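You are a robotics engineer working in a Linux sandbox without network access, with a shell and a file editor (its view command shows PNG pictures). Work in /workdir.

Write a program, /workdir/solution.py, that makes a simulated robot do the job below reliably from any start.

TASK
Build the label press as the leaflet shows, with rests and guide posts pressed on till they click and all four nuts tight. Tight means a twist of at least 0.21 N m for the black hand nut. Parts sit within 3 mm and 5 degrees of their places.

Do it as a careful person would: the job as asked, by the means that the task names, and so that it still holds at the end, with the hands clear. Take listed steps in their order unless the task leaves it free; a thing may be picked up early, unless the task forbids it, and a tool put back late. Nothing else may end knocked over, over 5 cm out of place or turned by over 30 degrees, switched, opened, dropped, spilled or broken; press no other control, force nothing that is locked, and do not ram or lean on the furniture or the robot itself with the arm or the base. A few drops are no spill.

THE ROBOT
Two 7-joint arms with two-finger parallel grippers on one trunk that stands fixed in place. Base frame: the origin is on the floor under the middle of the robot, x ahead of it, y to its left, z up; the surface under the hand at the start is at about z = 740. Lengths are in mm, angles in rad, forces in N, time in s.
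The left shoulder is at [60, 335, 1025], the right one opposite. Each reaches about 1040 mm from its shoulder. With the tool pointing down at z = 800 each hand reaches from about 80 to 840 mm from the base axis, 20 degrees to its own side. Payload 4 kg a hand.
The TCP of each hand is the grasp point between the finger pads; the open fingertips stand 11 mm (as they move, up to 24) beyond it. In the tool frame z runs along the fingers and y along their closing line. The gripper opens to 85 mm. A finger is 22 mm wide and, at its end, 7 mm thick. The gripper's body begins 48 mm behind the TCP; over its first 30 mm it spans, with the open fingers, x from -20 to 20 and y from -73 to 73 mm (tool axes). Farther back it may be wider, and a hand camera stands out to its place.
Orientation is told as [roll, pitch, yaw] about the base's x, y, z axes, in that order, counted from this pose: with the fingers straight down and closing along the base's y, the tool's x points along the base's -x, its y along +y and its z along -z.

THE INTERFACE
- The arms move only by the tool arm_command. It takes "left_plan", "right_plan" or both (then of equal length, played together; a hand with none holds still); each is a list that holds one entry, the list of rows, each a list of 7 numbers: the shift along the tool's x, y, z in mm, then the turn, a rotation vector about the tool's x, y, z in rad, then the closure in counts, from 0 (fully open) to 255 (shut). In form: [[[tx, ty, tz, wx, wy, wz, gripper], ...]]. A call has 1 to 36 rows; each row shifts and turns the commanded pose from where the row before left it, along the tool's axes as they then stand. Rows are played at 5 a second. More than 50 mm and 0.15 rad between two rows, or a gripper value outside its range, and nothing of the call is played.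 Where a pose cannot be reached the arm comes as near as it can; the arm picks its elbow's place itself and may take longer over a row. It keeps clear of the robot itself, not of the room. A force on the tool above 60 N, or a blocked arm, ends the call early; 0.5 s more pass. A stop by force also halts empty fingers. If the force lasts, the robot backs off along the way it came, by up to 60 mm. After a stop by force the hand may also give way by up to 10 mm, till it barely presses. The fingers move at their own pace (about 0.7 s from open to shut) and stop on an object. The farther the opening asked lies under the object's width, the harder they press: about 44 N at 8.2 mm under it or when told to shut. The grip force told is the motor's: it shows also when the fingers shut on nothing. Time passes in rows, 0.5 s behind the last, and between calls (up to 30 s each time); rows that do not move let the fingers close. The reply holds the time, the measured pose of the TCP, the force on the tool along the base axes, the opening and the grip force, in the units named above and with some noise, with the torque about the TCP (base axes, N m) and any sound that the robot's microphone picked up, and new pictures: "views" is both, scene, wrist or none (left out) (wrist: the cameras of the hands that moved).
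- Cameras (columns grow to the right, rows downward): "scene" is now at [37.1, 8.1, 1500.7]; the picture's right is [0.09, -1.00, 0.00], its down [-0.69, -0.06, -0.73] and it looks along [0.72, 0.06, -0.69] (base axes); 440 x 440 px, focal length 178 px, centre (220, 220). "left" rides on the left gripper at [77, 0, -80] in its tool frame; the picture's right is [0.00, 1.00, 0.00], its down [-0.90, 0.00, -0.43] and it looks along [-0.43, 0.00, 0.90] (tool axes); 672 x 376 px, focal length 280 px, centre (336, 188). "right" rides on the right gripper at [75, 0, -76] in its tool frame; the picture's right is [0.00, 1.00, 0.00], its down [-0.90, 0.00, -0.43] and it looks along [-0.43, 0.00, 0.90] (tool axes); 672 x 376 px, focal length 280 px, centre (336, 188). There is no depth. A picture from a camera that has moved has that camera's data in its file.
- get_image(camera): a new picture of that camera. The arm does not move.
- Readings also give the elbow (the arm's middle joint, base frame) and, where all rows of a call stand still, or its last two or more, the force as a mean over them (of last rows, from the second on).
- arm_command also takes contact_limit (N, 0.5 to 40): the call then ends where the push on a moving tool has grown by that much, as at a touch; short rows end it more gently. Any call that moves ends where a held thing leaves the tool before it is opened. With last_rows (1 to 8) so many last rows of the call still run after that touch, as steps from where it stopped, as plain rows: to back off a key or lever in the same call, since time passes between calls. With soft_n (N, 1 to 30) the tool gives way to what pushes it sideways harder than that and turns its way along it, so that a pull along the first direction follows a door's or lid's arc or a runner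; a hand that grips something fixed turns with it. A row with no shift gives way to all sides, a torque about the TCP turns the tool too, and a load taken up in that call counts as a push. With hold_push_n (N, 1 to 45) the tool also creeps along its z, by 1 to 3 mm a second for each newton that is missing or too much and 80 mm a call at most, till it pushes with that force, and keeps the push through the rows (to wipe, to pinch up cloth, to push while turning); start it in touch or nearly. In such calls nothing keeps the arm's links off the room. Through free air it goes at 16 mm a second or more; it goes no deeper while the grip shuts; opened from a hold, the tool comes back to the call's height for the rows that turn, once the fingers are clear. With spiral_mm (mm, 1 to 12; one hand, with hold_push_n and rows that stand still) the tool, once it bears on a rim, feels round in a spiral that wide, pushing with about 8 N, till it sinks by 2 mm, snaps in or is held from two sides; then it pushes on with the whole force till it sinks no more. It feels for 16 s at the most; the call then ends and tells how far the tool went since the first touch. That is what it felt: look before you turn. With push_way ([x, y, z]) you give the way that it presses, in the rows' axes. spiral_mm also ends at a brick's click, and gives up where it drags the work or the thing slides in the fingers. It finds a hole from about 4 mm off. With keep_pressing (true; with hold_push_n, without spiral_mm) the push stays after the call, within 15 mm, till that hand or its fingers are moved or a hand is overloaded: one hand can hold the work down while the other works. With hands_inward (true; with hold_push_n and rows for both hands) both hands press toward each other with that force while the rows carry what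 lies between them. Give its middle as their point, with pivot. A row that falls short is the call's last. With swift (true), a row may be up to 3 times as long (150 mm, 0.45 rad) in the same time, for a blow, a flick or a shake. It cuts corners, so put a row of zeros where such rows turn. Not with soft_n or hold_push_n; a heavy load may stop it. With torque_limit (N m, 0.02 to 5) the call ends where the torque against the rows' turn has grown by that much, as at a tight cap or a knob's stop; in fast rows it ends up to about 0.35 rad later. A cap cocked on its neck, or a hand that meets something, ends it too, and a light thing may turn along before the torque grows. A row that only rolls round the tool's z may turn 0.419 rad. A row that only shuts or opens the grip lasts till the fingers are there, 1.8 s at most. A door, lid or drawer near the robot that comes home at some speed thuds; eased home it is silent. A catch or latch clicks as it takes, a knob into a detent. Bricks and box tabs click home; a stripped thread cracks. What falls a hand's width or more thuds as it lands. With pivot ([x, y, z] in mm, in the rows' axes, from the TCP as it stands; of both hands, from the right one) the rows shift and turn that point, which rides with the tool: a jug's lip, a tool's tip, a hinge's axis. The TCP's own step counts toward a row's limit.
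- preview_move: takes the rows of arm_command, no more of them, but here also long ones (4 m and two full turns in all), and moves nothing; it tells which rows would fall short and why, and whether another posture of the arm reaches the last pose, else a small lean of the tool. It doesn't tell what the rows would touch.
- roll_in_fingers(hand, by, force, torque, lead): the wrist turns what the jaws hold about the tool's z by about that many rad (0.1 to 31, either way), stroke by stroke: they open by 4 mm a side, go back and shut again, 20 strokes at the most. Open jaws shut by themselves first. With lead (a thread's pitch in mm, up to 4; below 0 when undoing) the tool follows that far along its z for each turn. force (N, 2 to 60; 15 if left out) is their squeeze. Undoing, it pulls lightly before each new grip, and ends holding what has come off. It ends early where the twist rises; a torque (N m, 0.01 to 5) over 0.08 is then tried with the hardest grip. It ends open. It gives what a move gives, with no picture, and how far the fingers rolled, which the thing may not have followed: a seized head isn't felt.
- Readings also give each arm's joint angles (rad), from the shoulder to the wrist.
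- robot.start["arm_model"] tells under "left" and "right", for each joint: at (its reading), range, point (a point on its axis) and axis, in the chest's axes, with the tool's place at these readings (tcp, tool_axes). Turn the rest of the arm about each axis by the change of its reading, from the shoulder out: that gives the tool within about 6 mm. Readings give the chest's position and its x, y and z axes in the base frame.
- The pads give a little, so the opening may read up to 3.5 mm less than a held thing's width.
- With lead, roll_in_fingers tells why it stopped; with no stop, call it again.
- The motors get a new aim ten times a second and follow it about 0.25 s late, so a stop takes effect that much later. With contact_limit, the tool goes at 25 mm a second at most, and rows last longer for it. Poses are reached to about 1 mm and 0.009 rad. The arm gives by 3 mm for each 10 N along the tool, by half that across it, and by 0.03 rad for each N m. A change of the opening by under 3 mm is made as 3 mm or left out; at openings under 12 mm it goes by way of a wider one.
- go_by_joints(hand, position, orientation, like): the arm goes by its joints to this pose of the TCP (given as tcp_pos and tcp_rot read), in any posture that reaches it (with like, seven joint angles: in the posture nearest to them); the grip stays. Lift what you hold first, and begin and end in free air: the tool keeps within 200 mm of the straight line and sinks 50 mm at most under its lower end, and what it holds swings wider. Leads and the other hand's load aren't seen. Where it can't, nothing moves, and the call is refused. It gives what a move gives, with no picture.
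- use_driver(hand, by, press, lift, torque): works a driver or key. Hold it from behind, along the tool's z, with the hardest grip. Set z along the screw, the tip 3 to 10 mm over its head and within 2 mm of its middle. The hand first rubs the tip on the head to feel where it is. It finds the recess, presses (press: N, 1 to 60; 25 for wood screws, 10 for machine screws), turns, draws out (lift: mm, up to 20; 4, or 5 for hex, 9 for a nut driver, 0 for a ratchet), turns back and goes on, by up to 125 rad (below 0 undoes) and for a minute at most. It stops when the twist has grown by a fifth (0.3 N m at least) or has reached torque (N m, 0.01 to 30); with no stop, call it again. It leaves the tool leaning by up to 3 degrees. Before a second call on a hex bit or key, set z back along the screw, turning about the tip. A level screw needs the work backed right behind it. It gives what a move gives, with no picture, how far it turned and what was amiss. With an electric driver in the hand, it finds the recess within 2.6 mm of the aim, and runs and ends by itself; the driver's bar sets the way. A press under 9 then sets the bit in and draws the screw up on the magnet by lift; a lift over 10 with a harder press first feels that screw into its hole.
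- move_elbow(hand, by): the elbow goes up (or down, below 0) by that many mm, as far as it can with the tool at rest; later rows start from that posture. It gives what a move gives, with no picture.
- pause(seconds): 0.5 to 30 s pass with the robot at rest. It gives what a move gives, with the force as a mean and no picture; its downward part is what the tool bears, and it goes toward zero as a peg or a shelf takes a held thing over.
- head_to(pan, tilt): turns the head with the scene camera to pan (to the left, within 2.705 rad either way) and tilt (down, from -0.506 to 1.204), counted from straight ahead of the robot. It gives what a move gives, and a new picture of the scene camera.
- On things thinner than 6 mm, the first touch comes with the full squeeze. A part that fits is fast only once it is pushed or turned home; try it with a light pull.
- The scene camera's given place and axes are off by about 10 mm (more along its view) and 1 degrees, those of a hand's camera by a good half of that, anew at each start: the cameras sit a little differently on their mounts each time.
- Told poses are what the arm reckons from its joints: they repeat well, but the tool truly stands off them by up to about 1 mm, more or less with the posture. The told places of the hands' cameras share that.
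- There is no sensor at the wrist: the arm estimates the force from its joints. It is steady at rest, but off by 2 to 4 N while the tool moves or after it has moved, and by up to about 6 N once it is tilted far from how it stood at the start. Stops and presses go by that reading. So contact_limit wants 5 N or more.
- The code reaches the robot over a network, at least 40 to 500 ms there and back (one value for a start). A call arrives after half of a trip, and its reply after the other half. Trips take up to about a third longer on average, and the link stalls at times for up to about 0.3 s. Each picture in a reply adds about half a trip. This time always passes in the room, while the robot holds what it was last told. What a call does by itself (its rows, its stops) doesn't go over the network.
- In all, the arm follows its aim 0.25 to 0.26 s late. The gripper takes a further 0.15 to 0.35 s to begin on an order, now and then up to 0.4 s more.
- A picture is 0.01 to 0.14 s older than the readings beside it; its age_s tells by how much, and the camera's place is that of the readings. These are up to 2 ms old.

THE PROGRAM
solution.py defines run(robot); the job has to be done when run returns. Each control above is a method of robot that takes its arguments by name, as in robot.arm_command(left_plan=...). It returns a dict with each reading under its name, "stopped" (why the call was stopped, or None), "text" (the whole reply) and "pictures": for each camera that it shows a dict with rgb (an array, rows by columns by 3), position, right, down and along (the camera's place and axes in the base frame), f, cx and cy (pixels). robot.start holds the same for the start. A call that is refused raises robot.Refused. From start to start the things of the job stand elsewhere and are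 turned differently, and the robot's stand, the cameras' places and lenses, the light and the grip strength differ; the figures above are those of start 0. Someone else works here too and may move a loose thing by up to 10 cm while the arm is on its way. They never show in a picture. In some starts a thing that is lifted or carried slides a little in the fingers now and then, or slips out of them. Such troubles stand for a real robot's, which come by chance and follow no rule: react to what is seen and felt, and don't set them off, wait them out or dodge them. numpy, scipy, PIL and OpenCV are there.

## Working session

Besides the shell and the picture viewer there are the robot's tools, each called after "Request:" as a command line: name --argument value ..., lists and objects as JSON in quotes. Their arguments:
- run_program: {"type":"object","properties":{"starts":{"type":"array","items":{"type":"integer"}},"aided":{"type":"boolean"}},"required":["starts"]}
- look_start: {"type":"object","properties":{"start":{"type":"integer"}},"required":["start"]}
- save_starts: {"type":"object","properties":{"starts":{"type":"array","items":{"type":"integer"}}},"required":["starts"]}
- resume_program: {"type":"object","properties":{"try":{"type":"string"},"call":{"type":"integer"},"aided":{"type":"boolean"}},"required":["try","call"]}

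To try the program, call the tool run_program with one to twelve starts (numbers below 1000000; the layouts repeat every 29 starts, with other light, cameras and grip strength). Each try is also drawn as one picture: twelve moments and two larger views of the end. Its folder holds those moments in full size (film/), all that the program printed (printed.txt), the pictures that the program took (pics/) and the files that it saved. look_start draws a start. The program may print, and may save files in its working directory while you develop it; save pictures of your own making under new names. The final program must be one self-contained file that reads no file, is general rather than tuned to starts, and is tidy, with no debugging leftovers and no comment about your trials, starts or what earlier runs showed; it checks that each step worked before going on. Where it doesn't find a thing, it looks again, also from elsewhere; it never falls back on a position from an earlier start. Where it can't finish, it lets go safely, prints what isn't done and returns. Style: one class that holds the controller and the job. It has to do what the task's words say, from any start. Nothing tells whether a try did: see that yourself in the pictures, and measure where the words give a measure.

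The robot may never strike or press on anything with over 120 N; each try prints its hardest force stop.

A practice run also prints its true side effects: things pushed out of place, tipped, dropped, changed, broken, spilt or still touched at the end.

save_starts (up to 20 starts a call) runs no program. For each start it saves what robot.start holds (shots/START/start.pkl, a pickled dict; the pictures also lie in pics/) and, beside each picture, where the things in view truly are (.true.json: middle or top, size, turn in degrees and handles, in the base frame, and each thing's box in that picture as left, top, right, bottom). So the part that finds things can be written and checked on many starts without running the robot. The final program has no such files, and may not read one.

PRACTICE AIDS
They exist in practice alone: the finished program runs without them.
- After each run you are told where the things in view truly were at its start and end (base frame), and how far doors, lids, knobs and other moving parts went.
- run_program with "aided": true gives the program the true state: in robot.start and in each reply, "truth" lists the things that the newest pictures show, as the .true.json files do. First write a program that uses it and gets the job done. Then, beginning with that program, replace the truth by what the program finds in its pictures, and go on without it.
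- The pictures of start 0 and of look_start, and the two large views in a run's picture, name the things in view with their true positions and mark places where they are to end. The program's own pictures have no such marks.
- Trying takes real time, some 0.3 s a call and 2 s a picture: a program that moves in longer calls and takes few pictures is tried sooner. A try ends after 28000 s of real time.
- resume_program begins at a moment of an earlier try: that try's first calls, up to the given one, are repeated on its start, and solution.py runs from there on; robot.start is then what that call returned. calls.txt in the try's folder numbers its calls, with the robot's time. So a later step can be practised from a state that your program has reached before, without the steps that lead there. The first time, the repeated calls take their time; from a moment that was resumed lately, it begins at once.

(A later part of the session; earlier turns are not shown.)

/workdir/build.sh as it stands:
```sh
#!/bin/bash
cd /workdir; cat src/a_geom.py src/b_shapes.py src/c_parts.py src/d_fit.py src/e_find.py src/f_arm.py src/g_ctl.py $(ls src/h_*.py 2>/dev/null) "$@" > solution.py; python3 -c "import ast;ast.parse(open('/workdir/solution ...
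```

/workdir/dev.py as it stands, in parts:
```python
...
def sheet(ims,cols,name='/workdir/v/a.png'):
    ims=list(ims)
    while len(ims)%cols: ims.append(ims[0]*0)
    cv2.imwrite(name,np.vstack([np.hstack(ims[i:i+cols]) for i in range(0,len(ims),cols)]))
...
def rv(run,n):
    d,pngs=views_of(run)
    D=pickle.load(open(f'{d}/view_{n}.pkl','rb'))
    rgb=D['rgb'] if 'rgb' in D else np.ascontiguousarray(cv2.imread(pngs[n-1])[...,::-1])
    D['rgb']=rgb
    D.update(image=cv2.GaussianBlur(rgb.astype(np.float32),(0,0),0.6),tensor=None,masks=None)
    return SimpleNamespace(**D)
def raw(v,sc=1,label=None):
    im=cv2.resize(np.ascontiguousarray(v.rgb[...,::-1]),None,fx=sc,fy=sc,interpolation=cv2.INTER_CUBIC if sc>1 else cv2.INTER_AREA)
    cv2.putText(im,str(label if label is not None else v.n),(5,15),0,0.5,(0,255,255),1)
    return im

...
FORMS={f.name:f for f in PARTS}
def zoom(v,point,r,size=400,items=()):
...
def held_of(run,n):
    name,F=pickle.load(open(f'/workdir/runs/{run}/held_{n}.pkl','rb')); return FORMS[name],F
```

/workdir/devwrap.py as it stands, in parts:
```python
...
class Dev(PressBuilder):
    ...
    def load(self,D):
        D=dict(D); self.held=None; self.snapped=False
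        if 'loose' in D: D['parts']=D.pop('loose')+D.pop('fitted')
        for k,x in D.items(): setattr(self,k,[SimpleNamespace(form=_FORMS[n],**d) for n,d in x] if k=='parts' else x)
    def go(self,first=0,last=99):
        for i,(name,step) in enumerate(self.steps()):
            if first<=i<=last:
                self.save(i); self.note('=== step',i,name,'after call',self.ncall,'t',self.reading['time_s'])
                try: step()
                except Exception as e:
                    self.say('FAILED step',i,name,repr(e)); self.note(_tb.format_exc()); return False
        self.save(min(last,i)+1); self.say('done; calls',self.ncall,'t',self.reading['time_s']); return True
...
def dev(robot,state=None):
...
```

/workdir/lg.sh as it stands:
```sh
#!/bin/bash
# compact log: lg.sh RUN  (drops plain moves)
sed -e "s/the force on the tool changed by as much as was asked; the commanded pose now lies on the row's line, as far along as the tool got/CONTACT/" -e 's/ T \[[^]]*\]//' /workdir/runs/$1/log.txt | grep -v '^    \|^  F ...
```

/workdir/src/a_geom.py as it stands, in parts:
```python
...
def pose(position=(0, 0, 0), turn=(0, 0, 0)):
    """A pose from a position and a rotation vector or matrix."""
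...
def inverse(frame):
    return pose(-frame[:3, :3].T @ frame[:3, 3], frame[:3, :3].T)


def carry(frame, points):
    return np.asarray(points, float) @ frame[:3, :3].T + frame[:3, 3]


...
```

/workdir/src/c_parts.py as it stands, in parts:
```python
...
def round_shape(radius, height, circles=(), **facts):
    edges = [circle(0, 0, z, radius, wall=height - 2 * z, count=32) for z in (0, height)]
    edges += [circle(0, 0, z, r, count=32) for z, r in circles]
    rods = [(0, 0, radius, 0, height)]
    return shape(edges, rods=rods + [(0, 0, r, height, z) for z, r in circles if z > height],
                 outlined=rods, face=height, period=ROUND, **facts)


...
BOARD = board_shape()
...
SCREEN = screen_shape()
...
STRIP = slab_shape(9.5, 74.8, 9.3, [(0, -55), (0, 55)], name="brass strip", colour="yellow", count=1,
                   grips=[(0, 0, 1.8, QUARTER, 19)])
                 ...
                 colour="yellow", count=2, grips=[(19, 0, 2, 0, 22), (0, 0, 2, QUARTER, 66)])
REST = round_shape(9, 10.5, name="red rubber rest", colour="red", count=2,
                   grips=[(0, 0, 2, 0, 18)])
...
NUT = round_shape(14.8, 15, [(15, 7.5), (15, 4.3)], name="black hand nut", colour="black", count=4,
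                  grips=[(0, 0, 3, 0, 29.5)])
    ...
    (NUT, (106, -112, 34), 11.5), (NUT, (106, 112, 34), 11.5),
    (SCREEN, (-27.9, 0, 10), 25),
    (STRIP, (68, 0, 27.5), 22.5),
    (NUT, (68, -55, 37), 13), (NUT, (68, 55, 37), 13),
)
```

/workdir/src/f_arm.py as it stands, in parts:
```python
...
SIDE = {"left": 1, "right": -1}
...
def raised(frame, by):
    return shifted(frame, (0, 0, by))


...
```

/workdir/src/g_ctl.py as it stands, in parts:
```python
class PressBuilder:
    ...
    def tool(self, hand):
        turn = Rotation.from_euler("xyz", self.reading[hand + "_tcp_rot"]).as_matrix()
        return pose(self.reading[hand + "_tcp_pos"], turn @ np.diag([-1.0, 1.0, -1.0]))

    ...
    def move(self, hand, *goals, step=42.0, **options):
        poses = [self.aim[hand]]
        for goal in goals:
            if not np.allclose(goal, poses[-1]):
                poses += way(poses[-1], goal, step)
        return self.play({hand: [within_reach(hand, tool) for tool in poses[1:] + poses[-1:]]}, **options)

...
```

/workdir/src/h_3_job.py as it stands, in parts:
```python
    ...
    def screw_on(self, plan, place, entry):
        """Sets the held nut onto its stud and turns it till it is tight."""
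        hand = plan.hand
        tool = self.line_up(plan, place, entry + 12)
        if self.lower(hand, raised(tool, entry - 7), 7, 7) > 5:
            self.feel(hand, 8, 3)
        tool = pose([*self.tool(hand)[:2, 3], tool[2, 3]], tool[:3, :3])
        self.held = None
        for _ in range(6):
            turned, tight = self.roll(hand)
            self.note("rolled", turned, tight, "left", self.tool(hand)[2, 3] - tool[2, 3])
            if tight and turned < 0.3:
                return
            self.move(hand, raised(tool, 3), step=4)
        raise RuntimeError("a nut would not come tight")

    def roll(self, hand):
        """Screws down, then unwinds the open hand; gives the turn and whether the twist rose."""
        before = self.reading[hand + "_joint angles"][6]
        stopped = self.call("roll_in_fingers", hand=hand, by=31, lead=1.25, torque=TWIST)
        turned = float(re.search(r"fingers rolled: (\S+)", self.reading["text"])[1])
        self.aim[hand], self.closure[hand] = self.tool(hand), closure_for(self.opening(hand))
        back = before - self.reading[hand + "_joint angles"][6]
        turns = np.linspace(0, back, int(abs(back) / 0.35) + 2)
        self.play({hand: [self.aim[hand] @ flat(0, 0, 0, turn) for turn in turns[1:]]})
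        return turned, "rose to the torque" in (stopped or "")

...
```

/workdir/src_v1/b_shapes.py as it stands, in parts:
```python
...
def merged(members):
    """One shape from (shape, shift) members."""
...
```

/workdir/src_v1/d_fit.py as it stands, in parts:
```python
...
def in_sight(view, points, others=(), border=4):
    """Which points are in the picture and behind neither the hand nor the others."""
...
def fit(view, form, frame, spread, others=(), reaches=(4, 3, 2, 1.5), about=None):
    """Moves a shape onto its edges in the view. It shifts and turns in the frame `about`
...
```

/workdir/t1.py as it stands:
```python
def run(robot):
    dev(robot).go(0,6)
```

View /workdir/runs/015_start0/film.png

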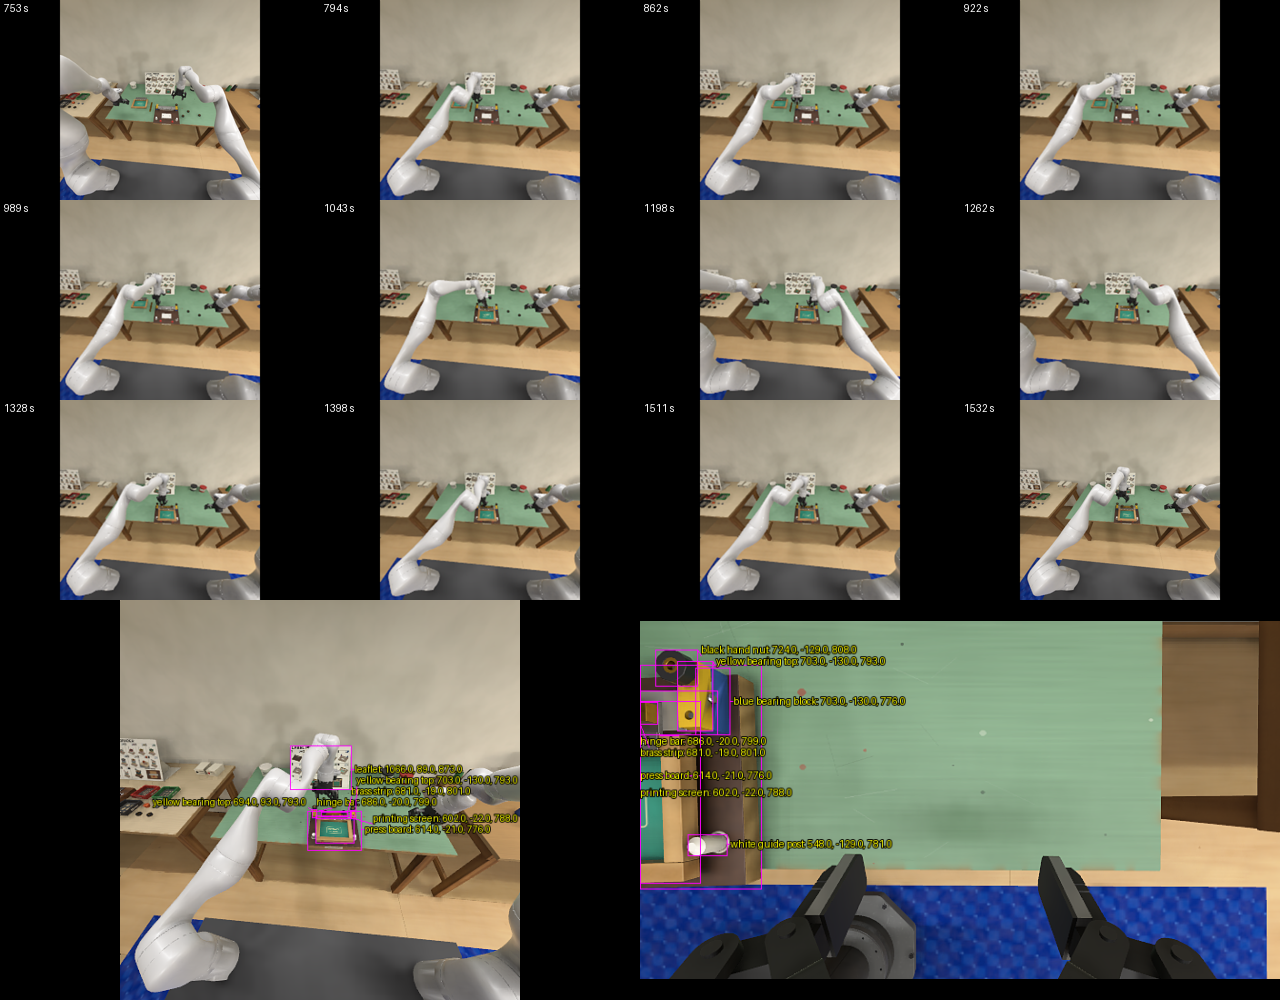

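```bash
cd /workdir && python3 - <<'EOF'
import json,glob
seen={}
for f in sorted(glob.glob('shots/*/pics/*.true.json'))[:30]:
    for t in (lambda d: d if isinstance(d,list) else d.get('things',d))(json.load(open(f))):
        if t['name'] not in seen: seen[t['name']]=1; print({k:v for k,v in t.items() if k!='box'})
from dev import *
v=rv('015_start0',75); w=rv('015_start0',86); u=rv('015_start0',74); x=rv('015_start0',85)
sheet([raw(u),raw(v),raw(x),raw(w)],2)
EOF
```

```text
{'name': 'press board', 'centre': [798.0, -9.0, 776.0], 'size': [270.0, 240.0, 71.0], 'yaw': -87.0, 'tilt': 0, 'foot_top_z': [740.0, 811.0]}
{'name': 'white platen', 'centre': [570.0, 260.0, 745.0], 'size': [100.0, 56.0, 10.0], 'yaw': -80.0, 'tilt': 0, 'foot_top_z': [740.0, 749.0]}
{'name': 'hinge bar', 'centre': [847.0, -337.0, 759.0], 'size': [248.0, 42.0, 37.0], 'yaw': -88.0, 'tilt': 0, 'foot_top_z': [740.0, 777.0]}
{'name': 'printing screen', 'centre': [776.0, 325.0, 750.0], 'size': [190.0, 186.0, 20.0], 'yaw': -88.0, 'tilt': 0, 'foot_top_z': [740.0, 760.0]}
{'name': 'brass strip', 'centre': [595.0, -4.0, 745.0], 'size': [150.0, 19.0, 10.0], 'yaw': -66.0, 'tilt': 0, 'foot_top_z': [740.0, 750.0]}
{'name': 'blue bearing block', 'centre': [738.0, -208.0, 750.0], 'size': [22.0, 66.0, 20.0], 'yaw': -88.0, 'tilt': 0, 'foot_top_z': [740.0, 760.0]}
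{'name': 'yellow bearing top', 'centre': [764.0, -330.0, 747.0], 'size': [22.0, 66.0, 14.0], 'yaw': -100.0, 'tilt': 0, 'foot_top_z': [740.0, 754.0]}
{'name': 'red rubber rest', 'centre': [568.0, 344.0, 746.0], 'size': [18.0, 18.0, 12.0], 'yaw': -73.0, 'tilt': 0, 'foot_top_z': [740.0, 752.0]}
{'name': 'white guide post', 'centre': [591.0, 153.0, 755.0], 'size': [19.0, 19.0, 30.0], 'yaw': -108.0, 'tilt': 0, 'foot_top_z': [740.0, 770.0]}
{'name': 'black hand nut', 'centre': [606.0, -203.0, 748.0], 'size': [30.0, 30.0, 16.0], 'yaw': -77.0, 'tilt': 0, 'foot_top_z': [740.0, 756.0]}
```

View /workdir/v/a.png

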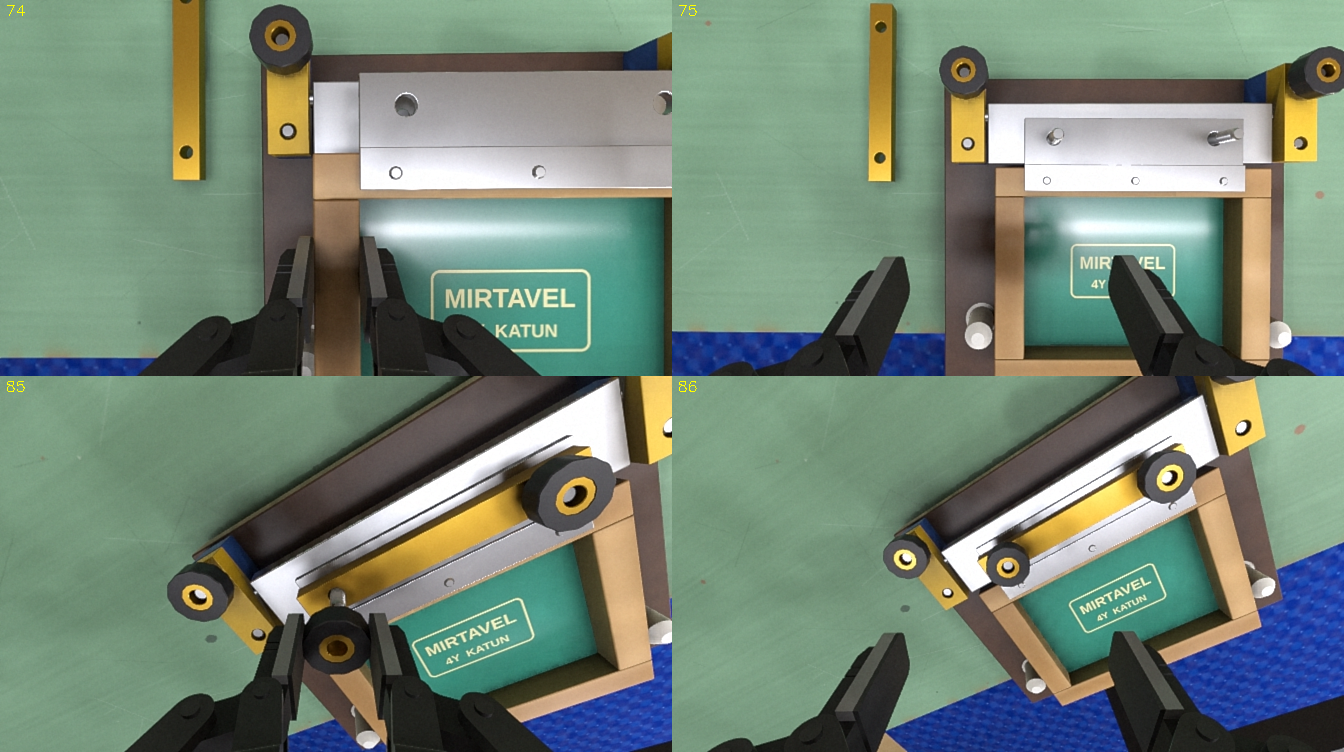

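```bash
cd /workdir && ./lg.sh 010_start0 | grep -E 'view|===' | head -14; python3 - <<'EOF'
from dev import *
import glob
ims=[]
ns=sorted(int(p.split('_')[-1][:-4]) for p in glob.glob('runs/010_start0/view_*.pkl'))
for n in ns[:8]:
    v=rv('010_start0',n)
    pts=[F for name,F in v.world if 'rest' in name][:1]+[v.board@P for name,P in v.fitted if 'rest' in name][:1]
    if os.path.exists(f'runs/010_start0/held_{n}.pkl'):
        f,F=held_of('010_start0',n)
        if f is REST: pts=[F]
    for F in pts:
        if in_sight(v,F[None,:3,3]).all(): ims.append(zoom(v,F[:3,3]+(0,0,6),32,330))
for n in (74,75): 
    v=rv('015_start0',n)
print(len(ims)); sheet(ims[:8],4)
EOF
```

```text
=== step 4 rest after call 92 t 201.10
  #94 view 29 left
  #99 view 30 left
  #106 view 31 left
=== step 5 rest after call 106 t 238.00
  #108 view 32 left
  #113 view 33 left
  #120 view 34 left
=== step 6 post after call 120 t 267.60
  #123 view 35 right
  #128 view 36 right
  #130 view 37 right
  #137 view 38 right
=== step 7 post after call 137 t 315.40
6
```

View /workdir/v/a.png

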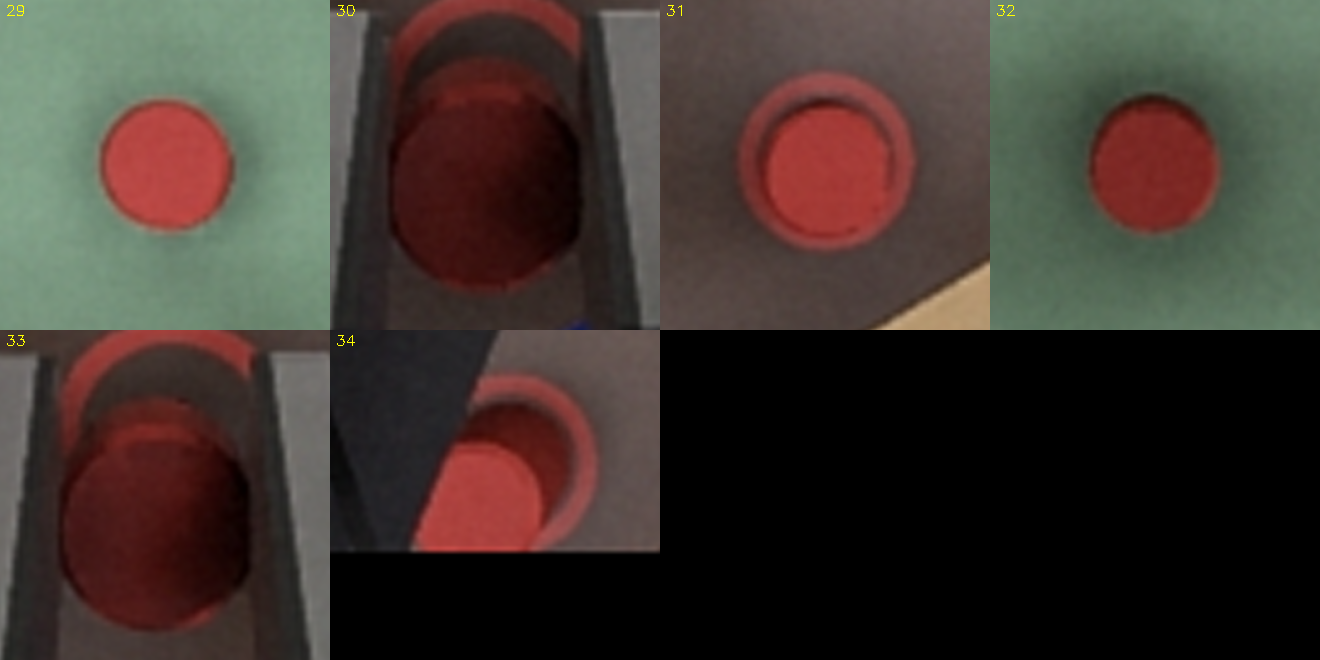

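```bash
cd /workdir && python3 - <<'EOF'
from dev import *
import glob
views=[]
for run in ('010_start0','011_start0','014_start0'):
    for p in sorted(glob.glob(f'runs/{run}/view_*.pkl')):
        n=int(p.split('_')[-1][:-4])
        if n>72: continue
        v=rv(run,n)
        if not hasattr(v,'fitted'): continue
        rests=[P for name,P in v.fitted if 'rest' in name]
        if not rests: continue
        press=merged([(BOARD,np.zeros(3))]+[(FORMS[name],P[:3,3]) for name,P in v.fitted if 'rest' not in name])
        B,sh,cnt=fit(v,press,v.board,(3,3,1,.004,.004,.02),(),(6,4,3,2,1.5))
        if sh<0.7 or cnt<200: continue
        for P in rests:
            if in_sight(v,carry(B@P,REST.edges[:,:3]),[(FORMS[name],B@Q) for name,Q in v.fitted if 'rest' not in name]).all(): views.append((v,B@P))
print(len(views))
for r,h,c in ((9,10.5,()),(9,11.2,()),(9,12,()),(8.7,12,()),(8.4,12,()),(8.7,11.5,())):
    f=round_shape(r,h,c); out=[]
    for v,F in views:
        G,sh,_=fit(v,f,F,(2,2,.01,0,0,0)); out.append([*(inverse(F)@G)[:2,3],sh])
    out=np.array(out); print(r,h,c,out.mean(0),out.std(0),out[:,2].min())
EOF
```

```text
10
9 10.5 () [-0.42  0.03  0.85] [0.65 0.5  0.09] 0.6654135338345865
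9 11.2 () [-0.14  0.01  0.89] [0.68 0.45 0.07] 0.7513089005235604
9 12 () [0.17 0.04 0.87] [0.81 0.55 0.08] 0.7275985663082437
8.7 12 () [ 0.13 -0.07  0.82] [0.71 0.52 0.07] 0.7419354838709676
8.4 12 () [ 0.34 -0.56  0.8 ] [0.28 0.46 0.09] 0.6992619926199262
8.7 11.5 () [ 0.04 -0.1   0.85] [0.62 0.44 0.09] 0.6709183673469388
```

```bash
cd /workdir && python3 - <<'EOF'
p='src/c_parts.py'; s=open(p).read()
s=s.replace('round_shape(9, 10.5,','round_shape(9, 11.3,')
s=s.replace('''    (SCREEN, (-27.9, 0, 10), 25),
    (STRIP, (68, 0, 27.5), 22.5),
    (NUT, (68, -55, 37), 13), (NUT, (68, 55, 37), 13),''','''    (SCREEN, (-27.9, 0, 12.3), 26),
    (STRIP, (68, 0, 30), 20.5),
    (NUT, (68, -55, 39.5), 11.5), (NUT, (68, 55, 39.5), 11.5),''')
open(p,'w').write(s)
p='src/h_3_job.py'; s=open(p).read()
s=s.replace('''        tool = pose([*self.tool(hand)[:2, 3], tool[2, 3]], tool[:3, :3])
        self.held = None
''','''        self.held = None
''')
s=s.replace('''            if tight and turned < 0.3:
                return
            self.move(hand, raised(tool, 3), step=4)
''','''            if tight and turned < 0.6:
                return
            self.move(hand, pose([*self.aim[hand][:2, 3], tool[2, 3] + 3], tool[:3, :3]), step=4)
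''')
s=s.replace('''back = before - self.reading[hand + "_joint angles"][6]''','''back = SIDE[hand] * (before - self.reading[hand + "_joint angles"][6])''')
open(p,'w').write(s)
open('t1.py','w').write('def run(robot):\n    dev(robot).go()\n')
import pickle,numpy as np
m=pickle.load(open('shots/0/start.pkl','rb'))['arm_model']
for h in m: print(h,np.array(m[h]['axis'][6])@np.array(m[h]['tool_axes']).T,np.array(m[h]['axis'][6])@np.array(m[h]['tool_axes']))
EOF
./build.sh devwrap.py t1.py; df -h /workdir | tail -1; du -sh runs
```

```text
left [-6.000000e-08 -8.000000e-08  1.000001e+00] [-1.6000600e-03 -8.0000000e-08  9.9999972e-01]
right [-1.80000000e-07 -1.20000000e-07 -1.00000052e+00] [-8.0018000e-04 -1.2000000e-07 -1.0000002e+00]
/dev/vda        252G  1.8G   80G   3% /
277M	runs
```

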